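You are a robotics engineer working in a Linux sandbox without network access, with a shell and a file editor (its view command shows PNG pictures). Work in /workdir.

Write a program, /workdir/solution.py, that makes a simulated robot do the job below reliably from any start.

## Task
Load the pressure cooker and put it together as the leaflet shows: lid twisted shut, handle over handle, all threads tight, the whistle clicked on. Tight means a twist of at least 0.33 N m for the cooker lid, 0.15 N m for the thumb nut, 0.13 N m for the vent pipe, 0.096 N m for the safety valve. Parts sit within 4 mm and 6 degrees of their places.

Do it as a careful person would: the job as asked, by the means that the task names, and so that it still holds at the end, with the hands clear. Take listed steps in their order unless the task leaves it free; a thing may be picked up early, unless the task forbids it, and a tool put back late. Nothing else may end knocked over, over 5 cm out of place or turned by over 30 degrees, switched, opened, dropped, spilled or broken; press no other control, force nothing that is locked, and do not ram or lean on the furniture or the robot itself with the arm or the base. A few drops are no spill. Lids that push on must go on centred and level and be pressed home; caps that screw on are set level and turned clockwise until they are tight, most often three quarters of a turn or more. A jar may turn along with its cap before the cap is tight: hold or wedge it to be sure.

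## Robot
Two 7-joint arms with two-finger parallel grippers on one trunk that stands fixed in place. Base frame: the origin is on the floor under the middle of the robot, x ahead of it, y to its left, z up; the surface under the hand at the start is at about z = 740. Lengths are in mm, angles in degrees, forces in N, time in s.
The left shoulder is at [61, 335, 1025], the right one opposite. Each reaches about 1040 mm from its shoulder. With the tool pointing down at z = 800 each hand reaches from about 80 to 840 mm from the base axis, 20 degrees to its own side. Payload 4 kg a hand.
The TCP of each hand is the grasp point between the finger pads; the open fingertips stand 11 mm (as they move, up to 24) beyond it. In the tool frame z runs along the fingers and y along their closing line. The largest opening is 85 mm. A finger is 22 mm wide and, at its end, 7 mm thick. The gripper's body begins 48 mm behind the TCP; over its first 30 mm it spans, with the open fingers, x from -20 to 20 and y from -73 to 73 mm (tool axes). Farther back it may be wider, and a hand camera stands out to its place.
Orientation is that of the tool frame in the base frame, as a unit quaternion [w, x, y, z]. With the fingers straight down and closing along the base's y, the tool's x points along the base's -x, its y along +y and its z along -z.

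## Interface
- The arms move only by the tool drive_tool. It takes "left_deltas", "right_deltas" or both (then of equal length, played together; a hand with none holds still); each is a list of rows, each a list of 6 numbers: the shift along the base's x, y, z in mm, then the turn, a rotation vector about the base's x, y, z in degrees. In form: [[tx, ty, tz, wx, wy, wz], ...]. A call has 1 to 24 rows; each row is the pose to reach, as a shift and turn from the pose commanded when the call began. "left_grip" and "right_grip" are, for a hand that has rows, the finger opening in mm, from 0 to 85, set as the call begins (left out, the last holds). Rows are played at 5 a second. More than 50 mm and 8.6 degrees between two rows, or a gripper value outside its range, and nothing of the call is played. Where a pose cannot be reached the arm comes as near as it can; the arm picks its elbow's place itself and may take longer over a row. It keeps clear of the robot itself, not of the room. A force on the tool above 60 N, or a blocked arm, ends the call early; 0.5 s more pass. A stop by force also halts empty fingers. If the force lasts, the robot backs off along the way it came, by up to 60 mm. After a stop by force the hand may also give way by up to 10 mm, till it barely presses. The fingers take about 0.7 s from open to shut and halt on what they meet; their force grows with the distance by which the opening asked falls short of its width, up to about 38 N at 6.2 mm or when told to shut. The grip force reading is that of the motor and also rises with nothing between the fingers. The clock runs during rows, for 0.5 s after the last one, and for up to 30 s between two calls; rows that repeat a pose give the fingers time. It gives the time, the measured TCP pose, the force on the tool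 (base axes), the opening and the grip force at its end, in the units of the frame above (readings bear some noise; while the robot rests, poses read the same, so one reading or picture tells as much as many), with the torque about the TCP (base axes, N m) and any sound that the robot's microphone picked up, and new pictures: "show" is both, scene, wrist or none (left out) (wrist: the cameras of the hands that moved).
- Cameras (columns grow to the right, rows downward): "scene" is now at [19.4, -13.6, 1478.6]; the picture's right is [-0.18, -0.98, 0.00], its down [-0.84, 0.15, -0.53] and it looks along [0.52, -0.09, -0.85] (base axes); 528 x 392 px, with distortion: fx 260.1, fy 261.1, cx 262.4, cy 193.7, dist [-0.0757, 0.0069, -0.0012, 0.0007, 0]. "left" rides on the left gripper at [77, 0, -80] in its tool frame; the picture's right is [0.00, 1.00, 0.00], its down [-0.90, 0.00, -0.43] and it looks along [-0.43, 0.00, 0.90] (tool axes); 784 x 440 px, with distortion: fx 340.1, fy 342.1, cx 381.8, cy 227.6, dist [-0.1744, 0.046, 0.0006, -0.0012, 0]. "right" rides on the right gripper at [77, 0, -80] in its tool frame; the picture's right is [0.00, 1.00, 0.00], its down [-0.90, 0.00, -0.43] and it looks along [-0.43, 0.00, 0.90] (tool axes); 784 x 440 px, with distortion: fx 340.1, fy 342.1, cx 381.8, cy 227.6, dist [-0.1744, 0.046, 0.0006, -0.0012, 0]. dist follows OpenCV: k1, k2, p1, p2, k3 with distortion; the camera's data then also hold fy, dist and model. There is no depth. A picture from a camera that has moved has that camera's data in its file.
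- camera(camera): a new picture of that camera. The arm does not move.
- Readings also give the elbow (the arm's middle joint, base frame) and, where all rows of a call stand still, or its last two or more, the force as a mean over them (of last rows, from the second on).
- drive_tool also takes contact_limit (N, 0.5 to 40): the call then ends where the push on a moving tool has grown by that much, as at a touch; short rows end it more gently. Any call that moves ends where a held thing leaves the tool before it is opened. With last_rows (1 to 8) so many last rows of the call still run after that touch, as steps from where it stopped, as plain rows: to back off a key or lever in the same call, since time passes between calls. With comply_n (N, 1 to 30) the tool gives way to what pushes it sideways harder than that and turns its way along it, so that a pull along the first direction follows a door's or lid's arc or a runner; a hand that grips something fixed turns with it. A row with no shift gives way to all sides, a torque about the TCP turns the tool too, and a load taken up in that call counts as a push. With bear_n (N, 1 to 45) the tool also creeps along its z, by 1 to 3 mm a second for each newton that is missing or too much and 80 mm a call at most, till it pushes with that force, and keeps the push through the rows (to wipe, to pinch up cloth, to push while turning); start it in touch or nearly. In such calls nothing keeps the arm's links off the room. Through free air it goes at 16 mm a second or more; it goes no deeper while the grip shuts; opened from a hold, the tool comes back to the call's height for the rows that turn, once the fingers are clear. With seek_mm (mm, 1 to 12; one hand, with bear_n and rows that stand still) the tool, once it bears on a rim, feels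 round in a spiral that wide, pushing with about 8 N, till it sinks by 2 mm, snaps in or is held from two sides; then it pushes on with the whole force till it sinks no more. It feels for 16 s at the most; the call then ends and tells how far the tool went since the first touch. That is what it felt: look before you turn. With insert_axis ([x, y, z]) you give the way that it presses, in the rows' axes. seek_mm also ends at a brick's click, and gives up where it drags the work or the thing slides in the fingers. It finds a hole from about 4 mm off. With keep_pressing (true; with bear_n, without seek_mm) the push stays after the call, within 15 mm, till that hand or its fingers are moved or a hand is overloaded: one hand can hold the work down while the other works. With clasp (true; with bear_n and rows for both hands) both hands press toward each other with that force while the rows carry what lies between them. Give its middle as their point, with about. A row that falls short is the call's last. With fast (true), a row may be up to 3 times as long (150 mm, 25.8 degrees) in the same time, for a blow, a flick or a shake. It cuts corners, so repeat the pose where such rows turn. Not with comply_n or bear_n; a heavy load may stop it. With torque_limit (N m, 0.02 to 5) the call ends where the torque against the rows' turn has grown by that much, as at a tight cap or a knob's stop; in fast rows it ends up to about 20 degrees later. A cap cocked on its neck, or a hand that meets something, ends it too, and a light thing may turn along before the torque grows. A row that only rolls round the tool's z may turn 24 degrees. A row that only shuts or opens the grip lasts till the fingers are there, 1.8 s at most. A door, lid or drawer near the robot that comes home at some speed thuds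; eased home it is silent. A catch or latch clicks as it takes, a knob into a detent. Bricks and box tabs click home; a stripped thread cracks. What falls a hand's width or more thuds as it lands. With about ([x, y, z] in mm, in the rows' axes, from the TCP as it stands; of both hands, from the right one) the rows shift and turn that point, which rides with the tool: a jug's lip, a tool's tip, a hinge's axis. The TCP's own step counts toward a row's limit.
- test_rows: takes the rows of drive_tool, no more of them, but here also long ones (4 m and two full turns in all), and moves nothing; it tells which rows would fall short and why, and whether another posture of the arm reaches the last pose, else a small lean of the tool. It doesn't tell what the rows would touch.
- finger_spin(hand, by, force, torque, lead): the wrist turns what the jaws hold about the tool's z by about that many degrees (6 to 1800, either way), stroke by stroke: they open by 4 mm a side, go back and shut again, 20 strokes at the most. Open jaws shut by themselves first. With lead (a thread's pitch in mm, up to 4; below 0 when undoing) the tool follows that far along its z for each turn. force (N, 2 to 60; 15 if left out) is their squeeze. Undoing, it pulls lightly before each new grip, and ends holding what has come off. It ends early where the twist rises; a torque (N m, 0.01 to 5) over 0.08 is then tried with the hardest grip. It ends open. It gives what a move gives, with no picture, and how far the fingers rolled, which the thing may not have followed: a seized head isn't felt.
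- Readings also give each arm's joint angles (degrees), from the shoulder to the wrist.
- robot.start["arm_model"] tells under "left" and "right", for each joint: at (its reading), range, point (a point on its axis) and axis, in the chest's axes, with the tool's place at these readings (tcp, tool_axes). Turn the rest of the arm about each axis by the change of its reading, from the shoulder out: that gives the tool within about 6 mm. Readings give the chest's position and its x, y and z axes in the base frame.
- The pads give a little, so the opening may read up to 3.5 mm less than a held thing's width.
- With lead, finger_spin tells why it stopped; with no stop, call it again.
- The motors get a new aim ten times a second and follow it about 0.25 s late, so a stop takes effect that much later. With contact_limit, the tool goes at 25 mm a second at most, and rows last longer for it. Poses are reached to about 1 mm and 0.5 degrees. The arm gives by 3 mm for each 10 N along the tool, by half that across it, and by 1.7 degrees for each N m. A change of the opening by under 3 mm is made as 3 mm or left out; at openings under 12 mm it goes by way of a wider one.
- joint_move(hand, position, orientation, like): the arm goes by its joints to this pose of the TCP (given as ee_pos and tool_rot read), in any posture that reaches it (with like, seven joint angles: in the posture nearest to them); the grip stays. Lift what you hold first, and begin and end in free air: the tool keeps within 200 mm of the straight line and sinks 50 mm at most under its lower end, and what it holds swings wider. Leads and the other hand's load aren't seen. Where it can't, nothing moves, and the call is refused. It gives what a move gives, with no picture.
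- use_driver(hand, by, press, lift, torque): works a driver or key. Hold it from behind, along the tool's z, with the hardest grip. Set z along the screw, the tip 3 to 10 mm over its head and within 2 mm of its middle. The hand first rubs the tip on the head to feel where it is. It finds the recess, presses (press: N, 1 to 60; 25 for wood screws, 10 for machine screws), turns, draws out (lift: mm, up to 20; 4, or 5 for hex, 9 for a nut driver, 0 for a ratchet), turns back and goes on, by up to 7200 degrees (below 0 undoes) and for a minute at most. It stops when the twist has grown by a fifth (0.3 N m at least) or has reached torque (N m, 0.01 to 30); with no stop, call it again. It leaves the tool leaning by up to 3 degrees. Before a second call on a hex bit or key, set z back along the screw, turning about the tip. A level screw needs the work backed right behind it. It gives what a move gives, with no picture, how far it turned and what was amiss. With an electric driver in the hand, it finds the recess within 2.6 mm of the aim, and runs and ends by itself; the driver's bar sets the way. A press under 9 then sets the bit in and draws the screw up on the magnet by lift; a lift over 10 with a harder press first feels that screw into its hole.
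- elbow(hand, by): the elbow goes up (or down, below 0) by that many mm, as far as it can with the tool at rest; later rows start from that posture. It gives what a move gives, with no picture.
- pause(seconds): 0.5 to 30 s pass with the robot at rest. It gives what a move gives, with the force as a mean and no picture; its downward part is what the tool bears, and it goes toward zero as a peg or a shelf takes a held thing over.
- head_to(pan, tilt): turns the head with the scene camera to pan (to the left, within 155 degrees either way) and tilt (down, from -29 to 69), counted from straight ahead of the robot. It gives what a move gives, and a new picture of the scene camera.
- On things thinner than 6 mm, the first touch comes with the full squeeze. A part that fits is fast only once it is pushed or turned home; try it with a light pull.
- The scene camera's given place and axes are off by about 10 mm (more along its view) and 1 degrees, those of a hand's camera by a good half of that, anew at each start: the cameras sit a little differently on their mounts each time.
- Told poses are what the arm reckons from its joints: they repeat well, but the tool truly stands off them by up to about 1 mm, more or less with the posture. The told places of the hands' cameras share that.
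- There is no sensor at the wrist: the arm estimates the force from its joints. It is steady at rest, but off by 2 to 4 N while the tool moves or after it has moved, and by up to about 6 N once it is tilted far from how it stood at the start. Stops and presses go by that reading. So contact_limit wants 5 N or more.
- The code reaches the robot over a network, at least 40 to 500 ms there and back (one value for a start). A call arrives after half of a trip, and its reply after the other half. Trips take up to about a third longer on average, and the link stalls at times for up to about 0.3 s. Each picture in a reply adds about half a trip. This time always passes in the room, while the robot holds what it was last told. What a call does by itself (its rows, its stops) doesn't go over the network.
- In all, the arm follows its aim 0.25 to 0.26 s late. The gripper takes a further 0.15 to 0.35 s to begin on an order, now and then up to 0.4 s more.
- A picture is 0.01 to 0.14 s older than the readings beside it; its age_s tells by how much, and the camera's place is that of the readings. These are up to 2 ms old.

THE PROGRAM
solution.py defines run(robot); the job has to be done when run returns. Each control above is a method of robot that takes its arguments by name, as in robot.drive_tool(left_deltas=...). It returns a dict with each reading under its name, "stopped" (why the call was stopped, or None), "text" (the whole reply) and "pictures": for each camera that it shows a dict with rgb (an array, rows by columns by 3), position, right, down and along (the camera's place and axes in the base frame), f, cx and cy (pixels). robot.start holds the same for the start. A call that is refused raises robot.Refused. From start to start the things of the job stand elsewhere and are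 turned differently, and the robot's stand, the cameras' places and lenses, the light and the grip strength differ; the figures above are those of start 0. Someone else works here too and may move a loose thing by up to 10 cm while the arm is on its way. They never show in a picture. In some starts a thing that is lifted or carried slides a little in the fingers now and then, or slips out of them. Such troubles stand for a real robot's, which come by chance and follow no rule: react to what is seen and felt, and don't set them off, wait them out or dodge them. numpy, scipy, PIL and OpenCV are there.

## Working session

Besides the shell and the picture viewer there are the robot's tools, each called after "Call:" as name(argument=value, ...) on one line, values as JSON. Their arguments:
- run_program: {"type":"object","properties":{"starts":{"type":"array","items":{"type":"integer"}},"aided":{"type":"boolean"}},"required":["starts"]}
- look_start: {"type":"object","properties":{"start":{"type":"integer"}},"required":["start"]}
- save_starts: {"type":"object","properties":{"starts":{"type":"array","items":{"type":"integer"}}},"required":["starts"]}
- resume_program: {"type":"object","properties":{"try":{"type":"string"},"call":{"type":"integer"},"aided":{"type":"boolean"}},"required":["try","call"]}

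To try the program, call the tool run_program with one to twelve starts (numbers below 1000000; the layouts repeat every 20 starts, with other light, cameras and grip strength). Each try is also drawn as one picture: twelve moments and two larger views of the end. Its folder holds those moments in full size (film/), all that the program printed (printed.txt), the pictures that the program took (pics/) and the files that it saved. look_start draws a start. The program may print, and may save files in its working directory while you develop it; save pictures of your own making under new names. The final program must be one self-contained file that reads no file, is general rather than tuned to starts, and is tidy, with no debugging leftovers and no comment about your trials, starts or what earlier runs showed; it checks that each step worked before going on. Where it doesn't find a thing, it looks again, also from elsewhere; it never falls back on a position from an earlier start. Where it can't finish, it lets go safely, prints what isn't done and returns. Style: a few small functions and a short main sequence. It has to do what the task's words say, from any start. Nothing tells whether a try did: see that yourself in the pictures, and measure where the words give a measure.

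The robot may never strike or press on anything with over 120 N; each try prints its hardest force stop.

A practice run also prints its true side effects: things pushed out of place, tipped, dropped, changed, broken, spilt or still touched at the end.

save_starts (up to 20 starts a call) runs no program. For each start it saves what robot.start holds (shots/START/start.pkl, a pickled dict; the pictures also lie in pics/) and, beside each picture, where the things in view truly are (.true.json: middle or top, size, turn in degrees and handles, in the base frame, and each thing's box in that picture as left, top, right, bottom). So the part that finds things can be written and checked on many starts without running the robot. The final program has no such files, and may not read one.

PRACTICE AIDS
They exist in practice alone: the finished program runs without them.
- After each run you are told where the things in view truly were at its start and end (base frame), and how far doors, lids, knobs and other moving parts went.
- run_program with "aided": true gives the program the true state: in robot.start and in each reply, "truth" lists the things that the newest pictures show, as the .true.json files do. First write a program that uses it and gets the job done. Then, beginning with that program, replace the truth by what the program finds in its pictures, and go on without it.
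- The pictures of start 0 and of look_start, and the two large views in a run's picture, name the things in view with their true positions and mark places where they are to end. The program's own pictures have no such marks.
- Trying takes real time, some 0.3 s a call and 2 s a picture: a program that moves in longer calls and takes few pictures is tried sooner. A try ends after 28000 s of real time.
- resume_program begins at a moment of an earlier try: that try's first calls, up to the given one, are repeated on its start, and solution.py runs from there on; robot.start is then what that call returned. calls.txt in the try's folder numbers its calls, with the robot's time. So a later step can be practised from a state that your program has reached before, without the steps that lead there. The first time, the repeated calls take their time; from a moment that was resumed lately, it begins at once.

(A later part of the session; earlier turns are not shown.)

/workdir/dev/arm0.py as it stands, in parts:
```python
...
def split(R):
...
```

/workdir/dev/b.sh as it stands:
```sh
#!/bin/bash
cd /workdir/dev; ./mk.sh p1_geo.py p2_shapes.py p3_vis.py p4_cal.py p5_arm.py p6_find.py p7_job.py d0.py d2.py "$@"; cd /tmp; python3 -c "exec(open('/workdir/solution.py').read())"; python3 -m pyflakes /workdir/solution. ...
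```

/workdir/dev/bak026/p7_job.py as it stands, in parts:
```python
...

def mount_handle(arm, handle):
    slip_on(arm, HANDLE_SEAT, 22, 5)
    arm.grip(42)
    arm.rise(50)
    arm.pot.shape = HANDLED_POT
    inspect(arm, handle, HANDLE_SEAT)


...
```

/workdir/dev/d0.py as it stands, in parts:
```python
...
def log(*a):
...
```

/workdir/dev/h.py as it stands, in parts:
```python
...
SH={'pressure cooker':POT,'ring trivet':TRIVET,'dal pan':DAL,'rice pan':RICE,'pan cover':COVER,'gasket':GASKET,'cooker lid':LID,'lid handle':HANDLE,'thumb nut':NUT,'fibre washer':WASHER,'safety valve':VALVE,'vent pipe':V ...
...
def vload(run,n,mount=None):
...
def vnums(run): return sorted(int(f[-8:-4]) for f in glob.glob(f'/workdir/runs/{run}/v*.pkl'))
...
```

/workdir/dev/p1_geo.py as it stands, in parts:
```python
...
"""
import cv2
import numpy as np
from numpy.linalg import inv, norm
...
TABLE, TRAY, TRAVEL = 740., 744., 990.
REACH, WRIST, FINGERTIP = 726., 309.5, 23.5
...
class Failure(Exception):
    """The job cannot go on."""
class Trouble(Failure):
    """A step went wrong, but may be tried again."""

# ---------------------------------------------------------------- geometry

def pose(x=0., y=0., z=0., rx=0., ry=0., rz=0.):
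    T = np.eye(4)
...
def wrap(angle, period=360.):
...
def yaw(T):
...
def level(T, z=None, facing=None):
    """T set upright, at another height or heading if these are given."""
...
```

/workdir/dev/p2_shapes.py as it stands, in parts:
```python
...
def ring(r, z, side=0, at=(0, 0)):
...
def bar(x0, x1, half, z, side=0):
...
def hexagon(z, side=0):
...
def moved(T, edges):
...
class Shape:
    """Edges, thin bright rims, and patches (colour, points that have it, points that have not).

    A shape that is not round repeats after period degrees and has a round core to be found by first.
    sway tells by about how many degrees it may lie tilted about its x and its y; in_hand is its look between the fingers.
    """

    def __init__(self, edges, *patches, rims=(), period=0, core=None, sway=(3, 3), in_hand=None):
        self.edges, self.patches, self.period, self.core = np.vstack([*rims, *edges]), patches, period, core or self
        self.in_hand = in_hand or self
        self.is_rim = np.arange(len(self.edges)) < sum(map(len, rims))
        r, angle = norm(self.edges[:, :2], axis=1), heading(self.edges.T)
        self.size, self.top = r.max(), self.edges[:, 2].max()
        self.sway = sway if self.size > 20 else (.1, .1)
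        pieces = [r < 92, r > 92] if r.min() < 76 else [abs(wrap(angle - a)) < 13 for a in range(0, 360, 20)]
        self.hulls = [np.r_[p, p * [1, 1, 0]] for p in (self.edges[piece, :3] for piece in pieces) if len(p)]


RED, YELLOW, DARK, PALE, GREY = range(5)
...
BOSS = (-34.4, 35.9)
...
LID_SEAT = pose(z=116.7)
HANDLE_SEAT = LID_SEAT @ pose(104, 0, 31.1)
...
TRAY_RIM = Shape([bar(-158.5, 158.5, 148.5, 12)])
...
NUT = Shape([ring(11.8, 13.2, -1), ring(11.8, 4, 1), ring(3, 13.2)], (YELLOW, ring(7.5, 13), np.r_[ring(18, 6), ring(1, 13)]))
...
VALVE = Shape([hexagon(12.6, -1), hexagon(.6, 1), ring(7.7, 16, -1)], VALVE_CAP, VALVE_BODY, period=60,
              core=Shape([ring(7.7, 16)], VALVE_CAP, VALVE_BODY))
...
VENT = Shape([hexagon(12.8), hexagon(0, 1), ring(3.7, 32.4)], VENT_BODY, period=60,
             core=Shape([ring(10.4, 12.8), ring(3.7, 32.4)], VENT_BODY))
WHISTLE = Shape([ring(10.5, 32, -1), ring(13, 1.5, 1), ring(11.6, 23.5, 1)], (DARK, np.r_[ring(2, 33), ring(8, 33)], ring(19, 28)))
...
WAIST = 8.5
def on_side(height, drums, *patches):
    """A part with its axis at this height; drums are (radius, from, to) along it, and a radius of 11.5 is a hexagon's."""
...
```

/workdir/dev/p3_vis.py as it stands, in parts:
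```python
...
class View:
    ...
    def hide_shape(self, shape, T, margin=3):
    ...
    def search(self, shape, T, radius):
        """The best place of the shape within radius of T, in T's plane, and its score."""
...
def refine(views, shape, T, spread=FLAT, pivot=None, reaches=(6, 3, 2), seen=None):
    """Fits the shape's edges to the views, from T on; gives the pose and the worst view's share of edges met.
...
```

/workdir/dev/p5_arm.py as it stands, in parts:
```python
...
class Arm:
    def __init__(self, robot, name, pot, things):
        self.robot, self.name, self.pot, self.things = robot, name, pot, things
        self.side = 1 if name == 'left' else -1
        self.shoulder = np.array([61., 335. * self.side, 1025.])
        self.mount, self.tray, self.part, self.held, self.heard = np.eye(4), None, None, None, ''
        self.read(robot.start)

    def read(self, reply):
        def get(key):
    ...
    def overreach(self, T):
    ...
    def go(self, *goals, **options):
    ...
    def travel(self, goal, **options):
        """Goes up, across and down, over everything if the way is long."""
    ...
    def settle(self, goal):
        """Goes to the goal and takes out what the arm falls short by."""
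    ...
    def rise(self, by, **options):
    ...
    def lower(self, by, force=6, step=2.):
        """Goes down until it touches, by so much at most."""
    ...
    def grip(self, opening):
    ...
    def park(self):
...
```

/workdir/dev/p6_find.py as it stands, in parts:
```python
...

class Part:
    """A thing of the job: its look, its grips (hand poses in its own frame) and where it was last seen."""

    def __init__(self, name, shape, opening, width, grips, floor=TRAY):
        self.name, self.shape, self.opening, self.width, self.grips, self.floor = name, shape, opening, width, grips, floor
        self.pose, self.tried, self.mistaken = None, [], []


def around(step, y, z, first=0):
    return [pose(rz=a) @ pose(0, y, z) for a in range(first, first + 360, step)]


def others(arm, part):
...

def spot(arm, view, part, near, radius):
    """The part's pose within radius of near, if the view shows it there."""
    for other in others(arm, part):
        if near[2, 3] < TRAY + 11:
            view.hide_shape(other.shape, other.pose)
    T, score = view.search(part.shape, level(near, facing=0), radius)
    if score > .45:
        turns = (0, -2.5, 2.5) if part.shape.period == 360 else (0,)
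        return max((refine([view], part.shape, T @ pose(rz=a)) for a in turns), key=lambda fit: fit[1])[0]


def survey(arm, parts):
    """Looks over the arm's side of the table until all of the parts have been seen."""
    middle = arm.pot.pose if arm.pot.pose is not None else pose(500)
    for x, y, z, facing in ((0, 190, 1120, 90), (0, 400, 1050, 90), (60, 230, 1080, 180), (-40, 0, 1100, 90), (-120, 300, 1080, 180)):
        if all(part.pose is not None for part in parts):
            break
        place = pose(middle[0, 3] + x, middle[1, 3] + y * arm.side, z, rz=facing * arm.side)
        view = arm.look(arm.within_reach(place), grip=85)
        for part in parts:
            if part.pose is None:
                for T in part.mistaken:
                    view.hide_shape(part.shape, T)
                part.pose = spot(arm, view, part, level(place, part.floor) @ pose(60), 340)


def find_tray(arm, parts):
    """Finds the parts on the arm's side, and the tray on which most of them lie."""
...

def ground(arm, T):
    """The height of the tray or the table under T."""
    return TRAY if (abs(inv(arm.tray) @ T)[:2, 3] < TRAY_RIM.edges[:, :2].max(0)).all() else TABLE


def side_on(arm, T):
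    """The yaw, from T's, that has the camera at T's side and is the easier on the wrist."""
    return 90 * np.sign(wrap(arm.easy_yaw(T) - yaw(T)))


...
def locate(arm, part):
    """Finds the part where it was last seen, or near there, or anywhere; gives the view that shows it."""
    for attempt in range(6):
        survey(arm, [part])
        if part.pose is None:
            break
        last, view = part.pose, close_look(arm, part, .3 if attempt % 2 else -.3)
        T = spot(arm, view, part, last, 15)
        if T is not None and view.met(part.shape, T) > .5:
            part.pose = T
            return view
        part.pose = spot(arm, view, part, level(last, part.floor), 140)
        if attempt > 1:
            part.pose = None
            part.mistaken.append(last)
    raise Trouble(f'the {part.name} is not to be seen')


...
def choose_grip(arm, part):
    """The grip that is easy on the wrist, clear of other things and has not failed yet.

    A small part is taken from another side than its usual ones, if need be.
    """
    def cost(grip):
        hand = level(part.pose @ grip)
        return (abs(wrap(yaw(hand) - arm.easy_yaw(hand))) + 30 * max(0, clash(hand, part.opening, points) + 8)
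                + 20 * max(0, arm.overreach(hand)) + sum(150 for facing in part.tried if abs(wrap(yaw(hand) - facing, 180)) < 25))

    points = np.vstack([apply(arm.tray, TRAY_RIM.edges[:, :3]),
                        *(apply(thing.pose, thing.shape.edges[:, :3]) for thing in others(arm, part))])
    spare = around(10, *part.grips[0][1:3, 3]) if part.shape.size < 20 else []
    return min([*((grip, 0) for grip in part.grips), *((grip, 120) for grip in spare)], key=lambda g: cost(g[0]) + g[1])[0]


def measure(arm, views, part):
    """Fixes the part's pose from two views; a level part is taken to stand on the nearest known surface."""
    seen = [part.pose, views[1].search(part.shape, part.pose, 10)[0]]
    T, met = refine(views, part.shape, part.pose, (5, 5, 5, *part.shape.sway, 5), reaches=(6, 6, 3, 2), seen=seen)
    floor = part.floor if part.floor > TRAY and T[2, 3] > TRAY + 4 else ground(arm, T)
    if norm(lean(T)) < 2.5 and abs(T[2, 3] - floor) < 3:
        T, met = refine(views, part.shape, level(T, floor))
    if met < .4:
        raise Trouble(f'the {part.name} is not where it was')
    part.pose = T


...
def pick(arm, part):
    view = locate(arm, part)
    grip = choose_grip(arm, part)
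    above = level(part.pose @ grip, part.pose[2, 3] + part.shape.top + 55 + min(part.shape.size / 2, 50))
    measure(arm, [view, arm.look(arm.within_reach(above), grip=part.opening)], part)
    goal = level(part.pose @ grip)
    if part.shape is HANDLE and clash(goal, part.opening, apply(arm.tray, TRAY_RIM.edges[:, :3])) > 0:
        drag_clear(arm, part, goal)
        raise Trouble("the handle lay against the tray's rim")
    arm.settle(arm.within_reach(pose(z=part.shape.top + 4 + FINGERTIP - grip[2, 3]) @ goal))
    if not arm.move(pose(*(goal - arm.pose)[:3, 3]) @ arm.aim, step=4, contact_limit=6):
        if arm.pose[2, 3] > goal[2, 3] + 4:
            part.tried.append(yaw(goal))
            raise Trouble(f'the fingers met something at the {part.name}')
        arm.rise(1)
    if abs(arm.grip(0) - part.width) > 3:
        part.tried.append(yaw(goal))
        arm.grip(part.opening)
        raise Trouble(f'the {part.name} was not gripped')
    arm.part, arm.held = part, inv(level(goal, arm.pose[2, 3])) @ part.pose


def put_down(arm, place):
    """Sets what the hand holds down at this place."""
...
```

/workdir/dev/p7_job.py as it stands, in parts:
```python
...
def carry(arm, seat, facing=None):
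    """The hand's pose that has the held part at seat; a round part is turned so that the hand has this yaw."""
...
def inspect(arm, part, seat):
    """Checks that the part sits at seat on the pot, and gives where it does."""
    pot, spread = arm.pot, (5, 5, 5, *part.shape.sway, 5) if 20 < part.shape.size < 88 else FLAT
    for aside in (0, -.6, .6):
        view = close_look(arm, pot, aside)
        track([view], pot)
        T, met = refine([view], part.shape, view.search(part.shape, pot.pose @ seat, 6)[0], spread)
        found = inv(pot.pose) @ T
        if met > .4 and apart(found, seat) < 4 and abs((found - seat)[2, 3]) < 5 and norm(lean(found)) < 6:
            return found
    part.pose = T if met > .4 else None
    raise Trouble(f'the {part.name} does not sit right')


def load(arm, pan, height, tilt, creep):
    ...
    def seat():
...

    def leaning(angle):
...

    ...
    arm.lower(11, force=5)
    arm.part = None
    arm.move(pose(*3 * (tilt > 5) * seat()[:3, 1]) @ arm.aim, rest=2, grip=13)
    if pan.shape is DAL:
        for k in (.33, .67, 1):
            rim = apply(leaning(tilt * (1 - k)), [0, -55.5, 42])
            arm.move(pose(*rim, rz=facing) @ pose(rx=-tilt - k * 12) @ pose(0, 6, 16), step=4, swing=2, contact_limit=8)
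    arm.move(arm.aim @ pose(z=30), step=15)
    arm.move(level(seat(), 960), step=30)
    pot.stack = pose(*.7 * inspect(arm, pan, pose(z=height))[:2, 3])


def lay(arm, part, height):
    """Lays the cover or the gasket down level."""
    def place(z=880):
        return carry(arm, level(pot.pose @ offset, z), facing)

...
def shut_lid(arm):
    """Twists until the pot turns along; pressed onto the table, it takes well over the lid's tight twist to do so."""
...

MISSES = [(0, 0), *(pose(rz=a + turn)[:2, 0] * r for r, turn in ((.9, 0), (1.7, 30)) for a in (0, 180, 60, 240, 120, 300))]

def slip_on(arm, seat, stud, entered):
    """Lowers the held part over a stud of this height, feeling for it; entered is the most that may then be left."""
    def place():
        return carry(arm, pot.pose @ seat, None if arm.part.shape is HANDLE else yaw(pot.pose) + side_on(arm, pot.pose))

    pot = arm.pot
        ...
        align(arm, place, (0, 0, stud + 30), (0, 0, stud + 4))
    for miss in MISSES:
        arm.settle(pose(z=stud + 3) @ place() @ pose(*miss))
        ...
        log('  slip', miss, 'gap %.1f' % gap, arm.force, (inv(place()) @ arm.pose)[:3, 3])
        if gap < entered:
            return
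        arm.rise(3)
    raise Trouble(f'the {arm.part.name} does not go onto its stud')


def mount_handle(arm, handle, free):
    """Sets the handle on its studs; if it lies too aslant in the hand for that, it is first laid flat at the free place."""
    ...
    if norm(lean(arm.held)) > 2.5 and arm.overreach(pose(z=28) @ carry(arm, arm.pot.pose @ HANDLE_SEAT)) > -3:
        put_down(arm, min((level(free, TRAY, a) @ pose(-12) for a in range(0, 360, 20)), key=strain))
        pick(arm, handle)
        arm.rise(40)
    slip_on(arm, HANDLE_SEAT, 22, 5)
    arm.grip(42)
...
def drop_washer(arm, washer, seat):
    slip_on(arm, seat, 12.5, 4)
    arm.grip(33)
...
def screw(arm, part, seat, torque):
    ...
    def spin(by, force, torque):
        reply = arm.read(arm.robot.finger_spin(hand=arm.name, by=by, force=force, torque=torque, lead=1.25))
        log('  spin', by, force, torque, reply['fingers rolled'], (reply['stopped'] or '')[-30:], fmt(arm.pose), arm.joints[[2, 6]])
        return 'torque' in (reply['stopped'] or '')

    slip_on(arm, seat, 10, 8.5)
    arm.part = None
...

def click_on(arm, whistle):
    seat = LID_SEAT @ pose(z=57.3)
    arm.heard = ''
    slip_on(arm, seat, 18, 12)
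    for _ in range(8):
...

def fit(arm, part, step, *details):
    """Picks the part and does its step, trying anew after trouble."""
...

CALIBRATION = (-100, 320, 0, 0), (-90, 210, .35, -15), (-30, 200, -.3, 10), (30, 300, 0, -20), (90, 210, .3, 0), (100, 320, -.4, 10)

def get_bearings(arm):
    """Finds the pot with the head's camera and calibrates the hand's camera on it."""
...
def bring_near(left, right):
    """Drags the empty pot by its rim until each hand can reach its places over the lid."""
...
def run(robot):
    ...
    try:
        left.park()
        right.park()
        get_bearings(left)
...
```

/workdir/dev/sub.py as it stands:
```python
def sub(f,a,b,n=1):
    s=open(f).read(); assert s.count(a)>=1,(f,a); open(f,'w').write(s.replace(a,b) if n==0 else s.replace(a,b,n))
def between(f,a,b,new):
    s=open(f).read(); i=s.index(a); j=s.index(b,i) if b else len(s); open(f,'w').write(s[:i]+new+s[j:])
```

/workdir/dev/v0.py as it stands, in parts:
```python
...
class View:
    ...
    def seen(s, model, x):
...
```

View /workdir/pics/a.png

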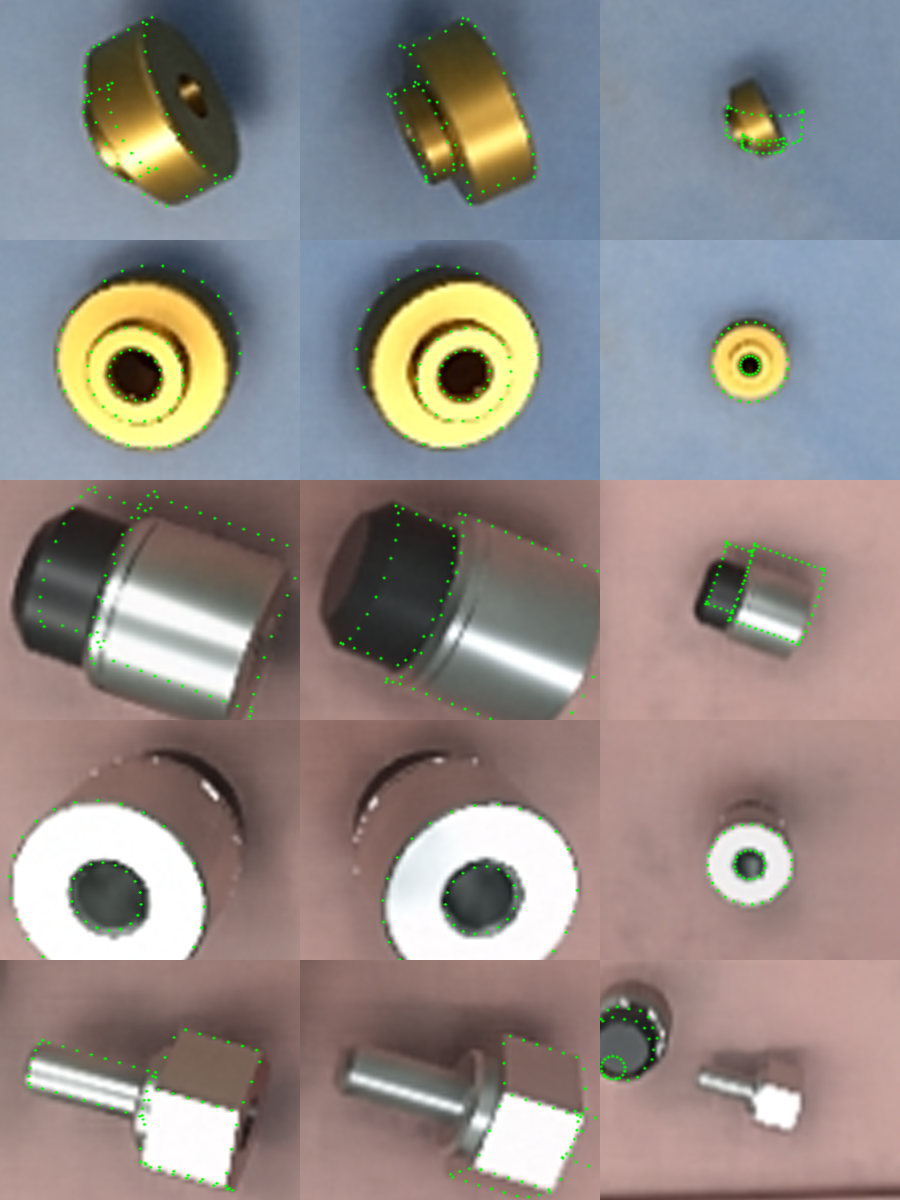

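```bash
cd /workdir/dev; cat > /tmp/ed1.py <<'E'
from sub import *
between('p2_shapes.py','def on_side','NUT_UPENDED','''def on_side(drums, *patches):
    """A part made of drums (radius, from, to) along its axis, which lies as high as the first one's radius."""
    height, edges = drums[0][0], []
    for r, *ends in drums:
        edges += [ring(r - .5, z, 1) for z in ends if r > 5]
        edges += [np.c_[ring(r, z, 1)[::3, :3], [[0, 0, 1]] * len(ring(r, z)[::3]), ring(r, z, 1)[::3, 6:]]
                  for z in np.arange(ends[0] + 2, ends[1] - 1, 1.5 if r < 5 else 3.5)]
    core = Shape([ring(.1, height)], (patches[0][0], ring(4, 2 * height), ring(28, height)))
    return Shape([moved(pose(-WAIST, 0, height, ry=90), rows) for rows in edges], *patches, period=360, core=core)


NUT_ON_SIDE = on_side([(11.8, 4, 13.2), (6.5, 0, 4)], (YELLOW, np.r_[bar(-3, 3, 9, 18), bar(-7, -6, 4, 15)], bar(-13, 9, 15, 12)))
VALVE_ON_SIDE = on_side([(10.5, .6, 12.6), (7.7, 12.6, 16)], (YELLOW, bar(-6, 2, 8, 16), bar(-13, 12, 15, 10)),
                        (RED, bar(5.5, 6.5, 4, 16), bar(-6, 2, 5, 20)))
VENT_ON_SIDE = on_side([(10.5, 0, 12.8), (3.7, 15, 32.4)], (GREY, bar(-6, 2, 5, 20), bar(-16, 30, 17, 10)),
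                       (GREY, bar(9, 21, 1, 13), bar(10, 28, 8, 10)))
WHISTLE_ON_SIDE = on_side([(13, 0, 23.5), (10.5, 23.5, 32)], (GREY, bar(-5, 11, 5, 25), bar(-17, 33, 20, 13)),
                          (DARK, bar(17, 23, 8, 17), bar(10, 30, 15, 17)))
''')
E
PYTHONPATH=. python3 /tmp/ed1.py; python3 /tmp/s.py | grep -v ' 0 up'
```

```text
thumb nut 30 90 up s0.46 m0.40 d1 (0.0s) | side s0.58 m0.65 d2 (0.0s) | down s0.51 m0.39 d1 (0.0s)
thumb nut 32 90 up s0.42 m0.50 d3 (0.0s) | side s0.61 m0.65 d2 (0.0s) | down s0.40 m0.44 d7 (0.0s)
thumb nut 34 90 up s0.42 m0.64 d4 (0.1s) | side s0.47 m0.78 d2 (0.2s) | down s0.42 m0.58 d3 (0.1s)
thumb nut 48 180 up s0.95 m0.36 d1 (0.0s) | side s0.58 m0.62 d1 (0.0s) | down s0.96 m0.98 d1 (0.0s)
thumb nut 50 180 up s0.96 m0.62 d1 (0.0s) | side s0.56 m0.54 d3 (0.0s) | down s0.96 m0.95 d0 (0.0s)
thumb nut 52 180 up s0.84 m1.00 d1 (0.1s) | side s0.52 m0.60 d1 (0.2s) | down s0.83 m0.61 d1 (0.1s)
whistle weight 134 90 up s0.39 m0.49 d5 (0.0s) | side s0.63 m0.70 d11 (0.1s) | down s0.30 m0.42 d11 (0.0s)
whistle weight 136 90 up s0.51 m0.38 d10 (0.0s) | side s0.49 m0.38 d10 (0.1s) | down s0.32 m0.27 d12 (0.0s)
whistle weight 138 90 up s0.55 m0.57 d6 (0.1s) | side s0.57 m0.56 d9 (0.5s) | down s0.36 m0.53 d12 (0.0s)
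whistle weight 152 180 up s0.41 m0.68 d6 (0.0s) | side s0.35 m0.34 d10 (0.1s) | down s1.00 m0.82 d2 (0.0s)
whistle weight 154 180 up s0.37 m0.69 d5 (0.0s) | side s0.34 m0.31 d11 (0.1s) | down s1.00 m0.93 d2 (0.0s)
whistle weight 156 180 up s0.39 m0.53 d81 (0.1s) | side s0.35 m0.72 d8 (0.5s) | down s1.00 m1.00 d2 (0.0s)
vent pipe 227 90 up s0.42 m0.43 d14 (0.0s) | side s0.69 m0.59 d8 (0.1s)
vent pipe 229 90 up s0.43 m0.57 d7 (0.0s) | side s0.72 m0.72 d9 (0.1s)
vent pipe 231 90 up s0.62 m0.66 d44 (0.0s) | side s0.62 m0.70 d9 (0.3s)
```

View /workdir/pics/a.png

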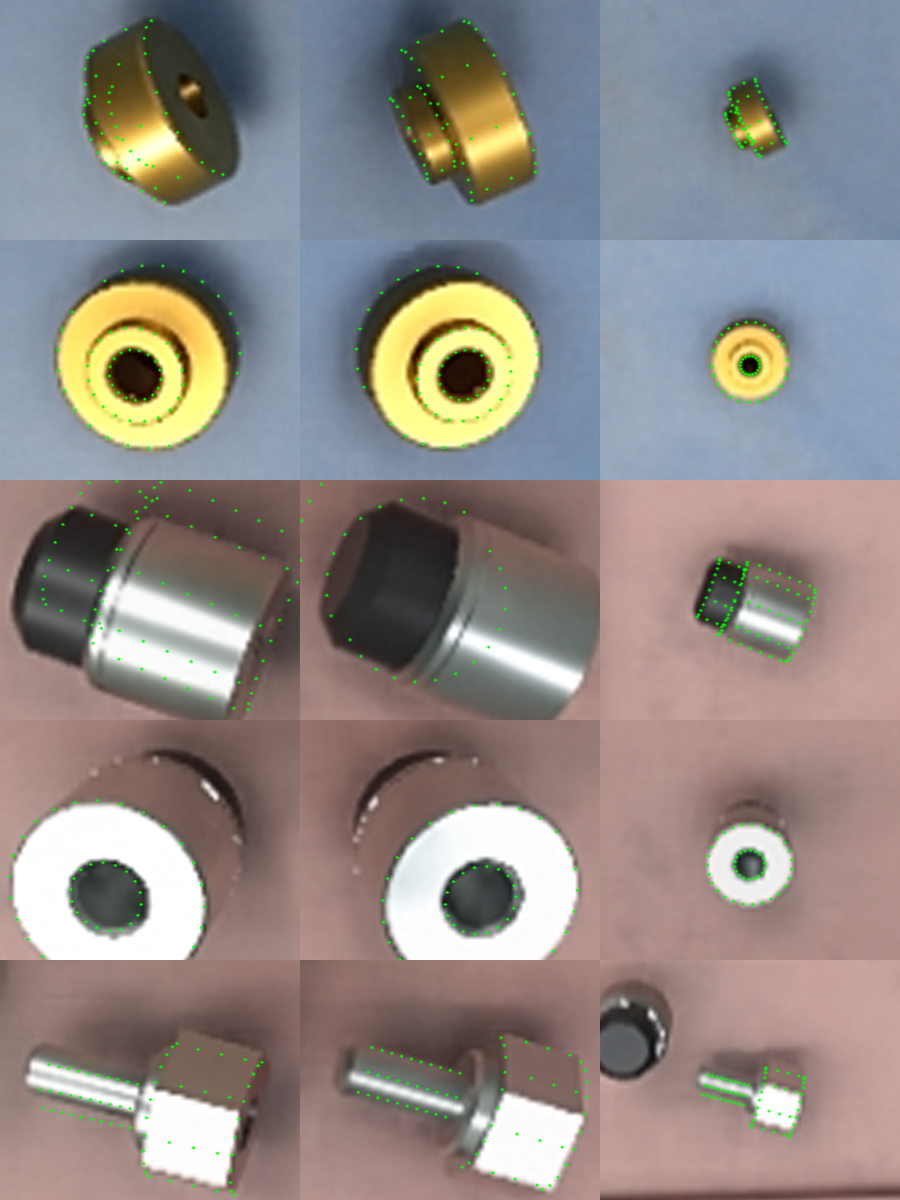

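```bash
cd /workdir/runs; for d in 02[3-8]_start*; do p=$(cat $d/printed.txt 2>/dev/null | sort | uniq -c | tr '\n' ';' | tr -s ' ' | cut -c1-200); s=$(grep -h '  spot' $d/dev.txt | grep ' 140 ' | head -3 | cut -c1-70 | tr '\n' ';'); echo "$d: $p || $s"; done; grep -h -A28 'finger_spin' 028_start66/log.txt | grep -v '^left\|^right\|^chest\|^clock\|^head\|^#\|^--' | sort | uniq -c | sort -rn | head -20 | cut -c1-220
```

```text
023_start18:  1 ~~~~~~~~~~^~~~~~~~~~~; 1 ~~~~~~~^^^^^^^^^^^^^^^^^^^^^^^; 1 a.grip(0); a.settle(goal); a.lower(14, force=5, step=1.5); 1 got = runpy.run_path("solution.py")["run"](Robot()); 1 r = _lower(self, *a, * || 
024_start18:  1 [641.1 174.5 740.0] y7.0 t0.0; 1 after [642.1 174.5 740.0] y7.0 t0.0 [ 1. -0.1 0. ]; 1 after [645.1 156.7 740.0] y6.0 t0.0 [ 0.8 -18. 0. ]; 1 after [689.1 162.1 740.0] y9.0 t0.0 [44.4 0.7 0. ]; 1 d || 
025_start38:  1 Not done: the gasket is not in place; 4 the pot is not where it was; || 
025_start40:  1 Not done: the gasket is not in place; 4 the pot is not where it was; || 
025_start45:  1 Not done: the left arm did not get where it was sent; 3 the pot is not where it was; || 
025_start47:  1 Not done: the left arm did not get where it was sent; 3 the pot is not where it was; || 
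025_start51:  1 Not done: the left arm did not get where it was sent; || 
025_start54:  1 Not done: the handle is not in place; 1 the handle does not go onto its stud; 1 the handle does not sit right; 2 the handle is not to be seen; ||   spot 310 handle 140 None;
026_start38:  1 Not done: the thumb nut is not in place; 2 the handle was not gripped; 1 the thumb nut is not tight; 2 the thumb nut is not to be seen; 1 the thumb nut is not where it was; ||   spot 233 handle 140 [653.1 152.0 752.0] y14.3 t0.0 err [ 5.7 -2.1 12;  spot 292 thumb nut 140 None;  spot 311 thumb nut 140 None;
026_start40:  || 
026_start47:  1 Not done: the handle is not in place; 4 the left arm did not get where it was sent; || 
026_start51:  1 the thumb nut is not where it was; ||   spot 260 thumb nut 140 [481.2 298.7 744.0] y-0.0 t0.0 err [ 0.2 -0.3;
027_start58:  1 Stopped, as the safety valve could not be put in place. Not done: safety valve, whistle, vent pipe; 4 the fingers met something at the safety valve; 1 the handle was not gripped; ||   spot 209 handle 140 [651.1 151.0 752.0] y11.4 t0.0 err [ 5.9 -1.7 12;
027_start62:  1 Stopped, as the thumb nut does not get tight. Not done: washer, washer, thumb nut, safety valve, whistle, vent pipe; 1 the thumb nut slipped from the fingers; ||   spot 260 thumb nut 140 [367.0 410.8 744.0] y-0.0 t0.0 err [ 1.   0.8;
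027_start63:  1 Stopped, as the rice pan could not be put in place. Not done: cover, lid, washer, washer, thumb nut, thumb nut, safety valve, handle, gasket, rice pan, whistle, vent pipe; 3 the fingers met somethi || 
027_start67:  || 
028_start61:  ||   spot 261 thumb nut 140 None;
028_start64:  1 Stopped, as the safety valve could not be put in place. Not done: safety valve, whistle, vent pipe; 6 the fingers met something at the safety valve; ||   spot 217 thumb nut 140 None;  spot 249 thumb nut 140 None;
028_start66:  1 Stopped, as the thumb nut does not get tight. Not done: washer, washer, thumb nut, thumb nut, safety valve, whistle, vent pipe; 2 the handle slipped from the fingers; ||   spot 246 thumb nut 140 None;
028_start68:  || 
028_start69:  || 
028_start70:  || 
028_start78:  1 the handle lay against the tray's rim; ||   spot 206 handle 140 [651.8 147.7 752.0] y7.3 t0.0 err [ 5.7 -5.6 12.;
028_start83:  || 
      7 strokes: 0
      7 stopped: the jaws are shut, and hold nothing
      7 fingers rolled: 0.0
      1 strokes: 2
      1 stopped: the grip shut on nothing
      1 heard: thud
      1 fingers rolled: 130.0
```

```bash
cd /workdir/dev; cat > /tmp/ed2.py <<'E'
from sub import *
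# geo
sub('p1_geo.py','''

# ---------------------------------------------------------------- geometry''','''

class Elsewhere(Trouble):
    """A part is out of this arm's sight or reach."""


# ---------------------------------------------------------------- geometry''')
sub('p1_geo.py','import cv2\n','from contextlib import suppress\n\nimport cv2\n')
# shapes
sub('p2_shapes.py','''    sway tells by about how many degrees it may lie tilted about its x and its y; in_hand is its look between the fingers.
    """

    def __init__(self, edges, *patches, rims=(), period=0, core=None, sway=(3, 3), in_hand=None):
        self.edges, self.patches, self.period, self.core = np.vstack([*rims, *edges]), patches, period, core or self
        self.in_hand = in_hand or self
''','''    sway tells by about how many degrees it may lie tilted about its x and its y; in_hand is its look between the fingers.
    For a part that has fallen over, tips holds the height of its waist before each quarter turn that stands it up.
    """

    def __init__(self, edges, *patches, rims=(), period=0, core=None, sway=(3, 3), in_hand=None, tips=()):
        self.edges, self.patches, self.period, self.core = np.vstack([*rims, *edges]), patches, period, core or self
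        self.in_hand, self.tips = in_hand or self, tips
''')
between('p2_shapes.py','def on_side',None,'''def on_side(drums, *patches):
    """A part made of drums (radius, from, to), with the streaks of light along them; the first drum bears it."""
    height, edges = drums[0][0], []
    for r, start, end in drums:
        edges += [ring(r - .5, z, 1) for z in (start, end) if r > 5]
        for z in np.arange(start + 2, end - 1, 1.5 if r < 5 else 3.5):
            edges.append(ring(r, z, 1)[::3])
            edges[-1][:, 3:6] = 0, 0, 1
    core = Shape([ring(.1, height)], (patches[0][0], ring(4, 2 * height), ring(28, height)))
    return Shape([moved(pose(-WAIST, 0, height, ry=90), rows) for rows in edges], *patches,
                 period=360, core=core, sway=(.1, .1), tips=(height,))


VALVE_FOOT = YELLOW, ring(8, 16), ring(19, 10)
FALLEN = {
    NUT: [on_side([(11.8, 4, 13.2), (6.5, 0, 4)], (YELLOW, np.r_[bar(-3, 3, 9, 18), bar(-7, -6, 4, 15)], bar(-13, 9, 15, 12))),
          Shape([ring(11.8, 9.2, -1), ring(11.8, 0, 1), ring(6.5, 13.2), ring(3.5, 13.2)],
                (YELLOW, ring(8, 10), np.r_[ring(18, 4), ring(1, 13)]), tips=(4.7, 11.8))],
    VALVE: [on_side([(10.5, .6, 12.6), (7.7, 12.6, 16)], (YELLOW, bar(-6, 2, 8, 16), bar(-13, 12, 15, 10)),
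                    (RED, bar(5.5, 6.5, 4, 16), bar(-6, 2, 5, 20))),
            Shape([hexagon(16, -1), hexagon(3.4, 1), ring(4.5, 16)], VALVE_FOOT, period=60,
                  core=Shape([ring(4.5, 16)], VALVE_FOOT), tips=(7.5, 10.5))],
    VENT: [on_side([(10.5, 0, 12.8), (3.7, 15, 32.4)], (GREY, bar(-6, 2, 5, 20), bar(-16, 30, 17, 10)),
                   (GREY, bar(9, 21, 1, 13), bar(10, 28, 8, 10)))],
    WHISTLE: [on_side([(13, 0, 23.5), (10.5, 23.5, 32)], (GREY, bar(-5, 11, 5, 25), bar(-17, 33, 20, 13)),
                      (DARK, bar(17, 23, 8, 17), bar(10, 30, 15, 17))),
              Shape([ring(13, 34), ring(4.7, 34)], (PALE, ring(9, 34), np.r_[ring(1, 34), ring(18, 34)]), tips=(25.5, 13))]}
''')
# arm
sub('p5_arm.py',"self.mount, self.tray, self.part, self.held, self.heard = np.eye(4), None, None, None, ''","self.mount, self.heard = np.eye(4), ''\n        self.other = self.tray = self.free = self.part = self.held = None")
# find
between('p6_find.py','class Part','def around','''class Part:
    """A thing of the job: its look, its grips (hand poses in its own frame) and where it was last seen.

    looks holds the ways in which it may lie now; mistaken holds places where something else was taken for it.
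    """

    def __init__(self, name, shape, opening, width, grips, floor=TRAY):
        self.name, self.shape, self.opening, self.width, self.grips, self.floor = name, shape, opening, width, grips, floor
        self.upright, self.pose, self.looks, self.tried, self.mistaken = shape, None, [], [], []


''')
between('p6_find.py','def spot','def survey','''def spot(arm, view, part, near, radius):
    """The part's pose within radius of near, if the view shows it there; notes how it lies."""
    for other in others(arm, part):
        if near[2, 3] < TRAY + 11:
            view.hide_shape(other.shape, other.pose)
    fits = []
    for shape in part.looks or [part.shape]:
        T, score = view.search(shape, level(near, facing=0), radius)
        score *= 1.3 if len(shape.tips) == 1 else 1
        for turn in (0, -2.5, 2.5) if shape.period == 360 else (0,):
            if score > .45:
                found, met = refine([view], shape, T @ pose(rz=turn))
                fits.append((score + .3 * met, shape, found))
    if fits:
        _, part.shape, T = max(fits, key=lambda fit: fit[0])
        return T


''')
between('p6_find.py','def ground','def side_on','''def ground(arm, T):
    """The height of the tray or the table under T."""
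    trays = [tray for tray in (arm.tray, arm.other.tray) if tray is not None]
    return TRAY if any((abs(inv(tray) @ T)[:2, 3] < TRAY_RIM.edges[:, :2].max(0)).all() for tray in trays) else TABLE


''')
sub('p6_find.py',"""    raise Trouble(f'the {part.name} is not to be seen')""","""    part.mistaken.clear()
    raise Elsewhere(f'the {part.name} is not to be seen')""")
sub('p6_find.py',"""    A small part is taken from another side than its usual ones, if need be.""","""    A small part at the tray's rim may be taken by its top alone.""")
between('p6_find.py',"    spare = around(10","\n\ndef measure","""    grips = around(180, 0, 26.3) if len(part.shape.tips) == 1 else part.grips
    high = [pose(z=6.5) @ grip for grip in grips if part.upright in FALLEN]
    return min(grips + high, key=lambda grip: cost(grip) + 8 * grip[2, 3])
""")
sub('p6_find.py',"""    grip = choose_grip(arm, part)
    above""","""    grip = choose_grip(arm, part)
    if arm.overreach(level(part.pose @ grip)) > 0:
        raise Elsewhere(f'the {part.name} is out of reach')
    above""")
sub('p6_find.py',"""        if arm.pose[2, 3] > goal[2, 3] + 4:
            part.tried.append(yaw(goal))
            raise Trouble(f'the fingers met something at the {part.name}')
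        arm.rise(1)""","""        short = (arm.pose - goal)[2, 3]
        if short > (6 if part.upright in FALLEN else 4):
            part.tried.append(yaw(goal))
            raise Trouble(f'the fingers met something at the {part.name}')
        arm.rise(2.5 if part.upright in FALLEN else 1)""")
s=open('p6_find.py').read().rstrip('\n')+'''


def quarter_turn(arm, waist):
    """Turns the part at the free place so that its x side comes up, taking it with the hand laid far over."""
    low, pivot = arm.free @ pose(-1.5, ry=66) @ pose(-11, 0, FINGERTIP), arm.free @ pose(z=waist)
    arm.travel(pose(z=45) @ low, grip=44)
    arm.settle(pose(z=6) @ low)
    arm.lower(10, step=1.5)
    arm.rise(1)
    arm.grip(0)
    turned = pivot @ pose(ry=-88) @ inv(pivot) @ arm.pose
    arm.go(pose(z=30) @ arm.aim, pose(z=30) @ turned, step=15)
    arm.go(pose(z=16 - waist) @ turned, step=5)
    arm.lower(12, step=1.5)
    arm.grip(38)
    arm.rise(45)


def fetch(arm, part):
    """Picks and lifts the part; one that has fallen over or is held too high is first stood on the free place."""
    for _ in range(3):
        pick(arm, part)
        arm.rise(40)
        if part.upright not in FALLEN or (not part.shape.tips and (arm.held @ part.grips[0])[2, 3] > -2.5):
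            return
        put_down(arm, arm.free @ pose(rz=yaw(arm.held) - wrap(yaw(arm.held), part.shape.period or 1)))
        for waist in part.shape.tips:
            quarter_turn(arm, waist)
    raise Trouble(f'the {part.name} does not stand up')
'''
open('p6_find.py','w').write(s)
# job
between('p7_job.py','MISSES =','    def place():\n        return carry(arm, pot.pose @ seat, None','''MISSES = [pose(rz=a + turn)[:2, 0] * r * (a >= 0) for r, turn in ((.9, 0), (1.7, 30)) for a in (-1, 0, 180, 60, 240, 120, 300)]


def slip_on(arm, seat, stud, depth):
    """Lowers the held part onto a stud of this height, feeling round until it sinks below its top by depth."""
''')
sub('p7_job.py',"""    for miss in MISSES:""","""    tops = [stud, stud]
    for miss in MISSES:""")
sub('p7_job.py',"""        if gap < entered:
            return
""","""        if gap < np.median(tops) - depth:
            return
        tops.append(gap)
""")
sub('p7_job.py',"slip_on(arm, HANDLE_SEAT, 22, 5)","slip_on(arm, HANDLE_SEAT, 23, 18)")
sub('p7_job.py',"slip_on(arm, seat, 12.5, 4)","slip_on(arm, seat, 12.5, 8.5)")
sub('p7_job.py',"slip_on(arm, seat, 18, 12)","slip_on(arm, seat, 18, 7)")
sub('p7_job.py',"slip_on(arm, seat, 10, 8.5)","slip_on(arm, seat, *((9.1, 1.2) if part.shape is NUT else (9.7, 3)))")
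sub('p7_job.py',"def mount_handle(arm, handle, free):","def mount_handle(arm, handle):")
sub('p7_job.py',"min((level(free, TRAY, a) @","min((level(arm.free, TRAY, a) @")
sub('p7_job.py',"""        pick(arm, handle)
        arm.rise(40)
""","""        fetch(arm, handle)
""")
sub('p7_job.py',"""        return 'torque' in (reply['stopped'] or '')
""","""        if 'nothing' in (reply['stopped'] or ''):
            raise Trouble(f'the {part.name} has come off')
        return 'torque' in (reply['stopped'] or '')
""")
between('p7_job.py','def fit(','CALIBRATION =','''def withdraw(arm):
    """Backs off, and puts back what the hand still holds."""
    arm.rise(40)
    if arm.part:
        put_down(arm, arm.part.pose)


def fit(arm, part, step, *details):
    """Picks the part and does its step. After trouble it tries anew, if need be with the other arm."""
    for attempt in range(8):
        try:
            arm.other.park()
            if attempt:
                withdraw(arm)
            if attempt or step is set_lid:
                locate(arm, arm.pot)
            fetch(arm, part)
            step(arm, part, *details)
            arm.things.remove(part)
            return
        except Trouble as trouble:
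            print(trouble)
            part.looks = [part.upright, *FALLEN[part.upright]] if part.upright in FALLEN else []
            arm = arm.other if isinstance(trouble, Elsewhere) else arm
    raise Failure(f'the {part.name} could not be put in place')


''')
between('p7_job.py',"    try:\n        left.park()",None,'''    left.other, right.other = right, left
    try:
        left.park()
        right.park()
        get_bearings(left)
        find_tray(left, lefts)
        bring_near(left, right)
        left.park()
        get_bearings(right)
        find_tray(right, rights)
        fit(right, trivet, load, 4, 21, 2.2)
        fit(right, dal, load, 16, 13, 1.2)
        fit(right, rice, load, 54, 2, 0)
        fit(left, cover, lay, 92)
        fit(right, gasket, lay, 125)
        fit(left, lid, set_lid)
        shut_lid(left)
        left.free, right.free = level(lid.pose, TRAY, 110), level(trivet.pose, TRAY, -110)
        fit(left, handle, mount_handle)
        fit(left, nuts[0], screw, LID_SEAT @ pose(54, 0, 43), .22)
        fit(left, nuts[1], screw, LID_SEAT @ pose(104, 0, 43), .22)
        fit(left, washers[0], drop_washer, LID_SEAT @ pose(0, 0, 39))
        fit(left, washers[1], drop_washer, LID_SEAT @ pose(*BOSS, 28.5))
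        fit(left, valve, screw, LID_SEAT @ pose(*BOSS, 31.5), .14)
        fit(right, vent, screw, LID_SEAT @ pose(0, 0, 42), .19)
        fit(right, whistle, click_on)
    except (Failure, robot.Refused) as failure:
        print(f'Stopped, as {failure}. Not done:', ', '.join(thing.name for thing in things))
    for arm in left, right:
        with suppress(Failure, robot.Refused):
            withdraw(arm)
        arm.park()
''')
E
PYTHONPATH=. python3 /tmp/ed2.py && ./b.sh
cat > /tmp/s2.py <<'E'
# survey false positives and inspect scores
exec(open('/workdir/dev/h.py').read())
import re
for R in sorted(glob.glob('/workdir/runs/028_start*')):
    R=os.path.basename(R); out=[]
    txt=open(f'/workdir/runs/{R}/dev.txt').read().split('\n'); cur=None
    for i,l in enumerate(txt):
        if l.startswith('=='): cur=l.split('#')[0][3:].strip()
        if l.startswith('  inspect') or l.startswith('  !inspect'):
            n=int(re.search(r'track \[(\d+)',txt[i-1]).group(1)); v=vload(R,n)
            m=re.search(r'\| \[(.*?)\]',l)
            if not m: continue
            P=pose(*map(float,m.group(1).split()))
            nm={'trivet':'ring trivet','cover':'pan cover','handle':'lid handle','washer':'fibre washer','whistle':'whistle weight'}.get(cur,cur)
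            if nm=='lid handle': continue
            out.append('%s %.2f'%(cur[:5],v.search(SH[nm],P,6)[1]))
    print(R,*out)
E
python3 /tmp/s2.py
```

```text
028_start61 trive 0.71 dal p 0.98 rice  0.70 cover 1.00 gaske 0.92 thumb 0.92 thumb 0.86 washe 0.96 washe 0.94 safet 0.80 vent  0.25 whist 0.89
028_start64 trive 0.74 dal p 0.98 rice  0.30 cover 1.00 gaske 0.91 thumb 0.87 thumb 0.83 washe 0.96 washe 0.93
028_start66 trive 0.73 dal p 0.98 rice  0.65 cover 1.00 gaske 0.91 thumb 0.17
028_start68 trive 0.69 dal p 0.98 rice  0.59 cover 1.00 gaske 0.94 thumb 0.90 thumb 0.84 washe 0.96 washe 0.95 safet 0.77 vent  0.30 whist 0.86
028_start69 trive 0.68 dal p 0.98 rice  0.52 cover 1.00 gaske 0.89 thumb 0.90 thumb 0.85 washe 0.96 washe 0.93 safet 0.81 vent  0.23 whist 0.90
028_start70 trive 0.65 dal p 0.96 rice  0.30 cover 1.00 gaske 0.95 thumb 0.94 thumb 0.85 washe 0.96 washe 0.93 safet 0.82 vent  0.22 whist 0.93
028_start78 trive 0.68 dal p 0.96 rice  0.30 cover 1.00 gaske 0.93 thumb 0.91 thumb 0.87 washe 0.96 washe 0.93 safet 0.82 vent  0.23 whist 0.91
028_start83 trive 0.69 dal p 0.97 rice  0.30 cover 1.00 gaske 0.76 thumb 0.92 thumb 0.88 washe 0.96 washe 0.94 safet 0.78 vent  0.20 whist 0.84
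```

```bash
cd /workdir/dev; cat > /tmp/ed3.py <<'E'
from sub import *
sub('p7_job.py',"""        T, met = refine([view], part.shape, view.search(part.shape, pot.pose @ seat, 6)[0], spread)
        found = inv(pot.pose) @ T
        if met > .4 and apart""","""        T, score = view.search(part.shape, pot.pose @ seat, 6)
        T, met = refine([view], part.shape, T, spread)
        found, seen = inv(pot.pose) @ T, met > .4 and (score > .45 or part.shape.size > 20)
        if seen and apart""")
sub('p7_job.py',"part.pose = T if met > .4 else None","part.pose = T if seen else None")
between('p7_job.py',"    arm.part = None\n    tight = any","def click_on",'''    arm.part = None
    tight = any(spin(1800, 10, .06) and any(spin(12, 60, torque) for _ in range(3)) for _ in range(8))
    log('  screwed', tight, 'gap %.1f' % (arm.pose @ arm.held - arm.pot.pose @ seat)[2, 3])
    if not tight or (arm.pose @ arm.held - arm.pot.pose @ seat)[2, 3] > 3:
        for _ in range(2):
            spin(-1800, 30, 1)
            if arm.width < part.width + 3:
                arm.part = part
                raise Trouble(f'the {part.name} did not run down its thread')
        raise Failure(f'the {part.name} is stuck on its thread')
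    arm.grip(38)
    arm.park()


''')
sub('p7_job.py',"torque=torque, lead=1.25)","torque=torque, lead=float(1.25 * np.sign(by)))")
E
PYTHONPATH=. python3 /tmp/ed3.py && ./b.sh; sed -n '/^def screw/,/^def click/p' p7_job.py
cat > /tmp/s3.py <<'E'
exec(open('/workdir/dev/h.py').read())
for R in ('028_start61','028_start64','028_start66','028_start68'):
    n=vnums(R)[6]; v=vload(R,n); print(R,n,v.hand[:3,3])
    placed=[]
    for nm in ['pan cover','cooker lid','fibre washer','fibre washer','thumb nut','thumb nut','safety valve','lid handle']:
        fl=752 if nm in('fibre washer','lid handle') else 744
        T,sc=v.search(SH[nm],level(level(v.hand,fl)@pose(60),facing=0),340); T,met=refine([v],SH[nm],T)
        t=min(v.d['truth'],key=lambda t:norm(np.array(t['centre'][:2])-T[:2,3]))
        print('  ',nm,T[:2,3],'%.2f %.2f'%(sc,met),'' if t['name']==nm else 'IS '+t['name'],norm(np.array(t['centre'][:2])-T[:2,3]).round())
        if sc>.45: v.hide_shape(SH[nm],T)
E
python3 /tmp/s3.py
```

```text
def screw(arm, part, seat, torque):
    """Runs the part down its thread with a light grip, then tightens it with a hard one."""
    def spin(by, force, torque):
        reply = arm.read(arm.robot.finger_spin(hand=arm.name, by=by, force=force, torque=torque, lead=float(1.25 * np.sign(by))))
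        log('  spin', by, force, torque, reply['fingers rolled'], (reply['stopped'] or '')[-30:], fmt(arm.pose), arm.joints[[2, 6]])
        if 'nothing' in (reply['stopped'] or ''):
            raise Trouble(f'the {part.name} has come off')
        return 'torque' in (reply['stopped'] or '')

    slip_on(arm, seat, *((9.1, 1.2) if part.shape is NUT else (9.7, 3)))
    arm.part = None
    tight = any(spin(1800, 10, .06) and any(spin(12, 60, torque) for _ in range(3)) for _ in range(8))
    log('  screwed', tight, 'gap %.1f' % (arm.pose @ arm.held - arm.pot.pose @ seat)[2, 3])
    if not tight or (arm.pose @ arm.held - arm.pot.pose @ seat)[2, 3] > 3:
        for _ in range(2):
            spin(-1800, 30, 1)
            if arm.width < part.width + 3:
                arm.part = part
                raise Trouble(f'the {part.name} did not run down its thread')
        raise Failure(f'the {part.name} is stuck on its thread')
    arm.grip(38)
    arm.park()


def click_on(arm, whistle):
028_start61 19 [ 538.5  171.8 1119.5]
   pan cover [489.1 235.2] 0.95 0.90  1.0
   cooker lid [649.  359.8] 0.79 0.83  19.0
   fibre washer [464.7 387.5] 0.82 1.00  2.0
   fibre washer [467.  439.9] 0.78 0.94  2.0
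   thumb nut [517.4 382.4] 0.78 0.76  1.0
   thumb nut [519.8 434.8] 0.76 0.69  2.0
   safety valve [476.7 334.2] 0.71 0.90  3.0
   lid handle [628.9 189.8] 0.93 1.00  11.0
028_start64 19 [ 446.1  282.1 1120.8]
   pan cover [392.9 290.1] 1.00 0.88  1.0
   cooker lid [546.5 421.7] 0.83 0.85  17.0
   fibre washer [361.5 493.4] 0.82 0.94  1.0
   fibre washer [361.4 441.3] 0.82 1.00  1.0
   thumb nut [414.2 438.2] 0.81 0.74  1.0
   thumb nut [414.2 490.6] 0.79 0.74  1.0
   safety valve [340.4 381.2] 0.69 0.83  1.0
   lid handle [534.2 252.5] 0.90 0.89  12.0
028_start66 18 [ 452.4  269.  1120.2]
   pan cover [396.6 353.2] 0.95 0.89  1.0
   cooker lid [562.4 468.8] 0.81 0.84  17.0
   fibre washer [380.3 506.3] 0.78 1.00  1.0
   fibre washer [385.5 558.3] 0.77 0.91  2.0
   thumb nut [432.5 498.2] 0.80 0.79  1.0
   thumb nut [438.  550.1] 0.74 0.79  1.0
   safety valve [425.6 435.8] 0.72 0.93  1.0
   lid handle [533.2 300.9] 0.91 1.00  12.0
028_start68 18 [ 531.3  208.2 1120. ]
   pan cover [434.1 238. ] 1.00 0.88  1.0
   cooker lid [588.4 368.7] 0.82 0.81  17.0
   fibre washer [403.9 440.4] 0.81 0.94  2.0
   fibre washer [403.6 388.7] 0.78 1.00  1.0
   thumb nut [456.4 386. ] 0.78 0.74  0.0
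   thumb nut [456.8 437.9] 0.77 0.71  1.0
   safety valve [454.1 324.4] 0.68 0.93  0.0
   lid handle [575.2 198.4] 0.85 0.93  12.0
```

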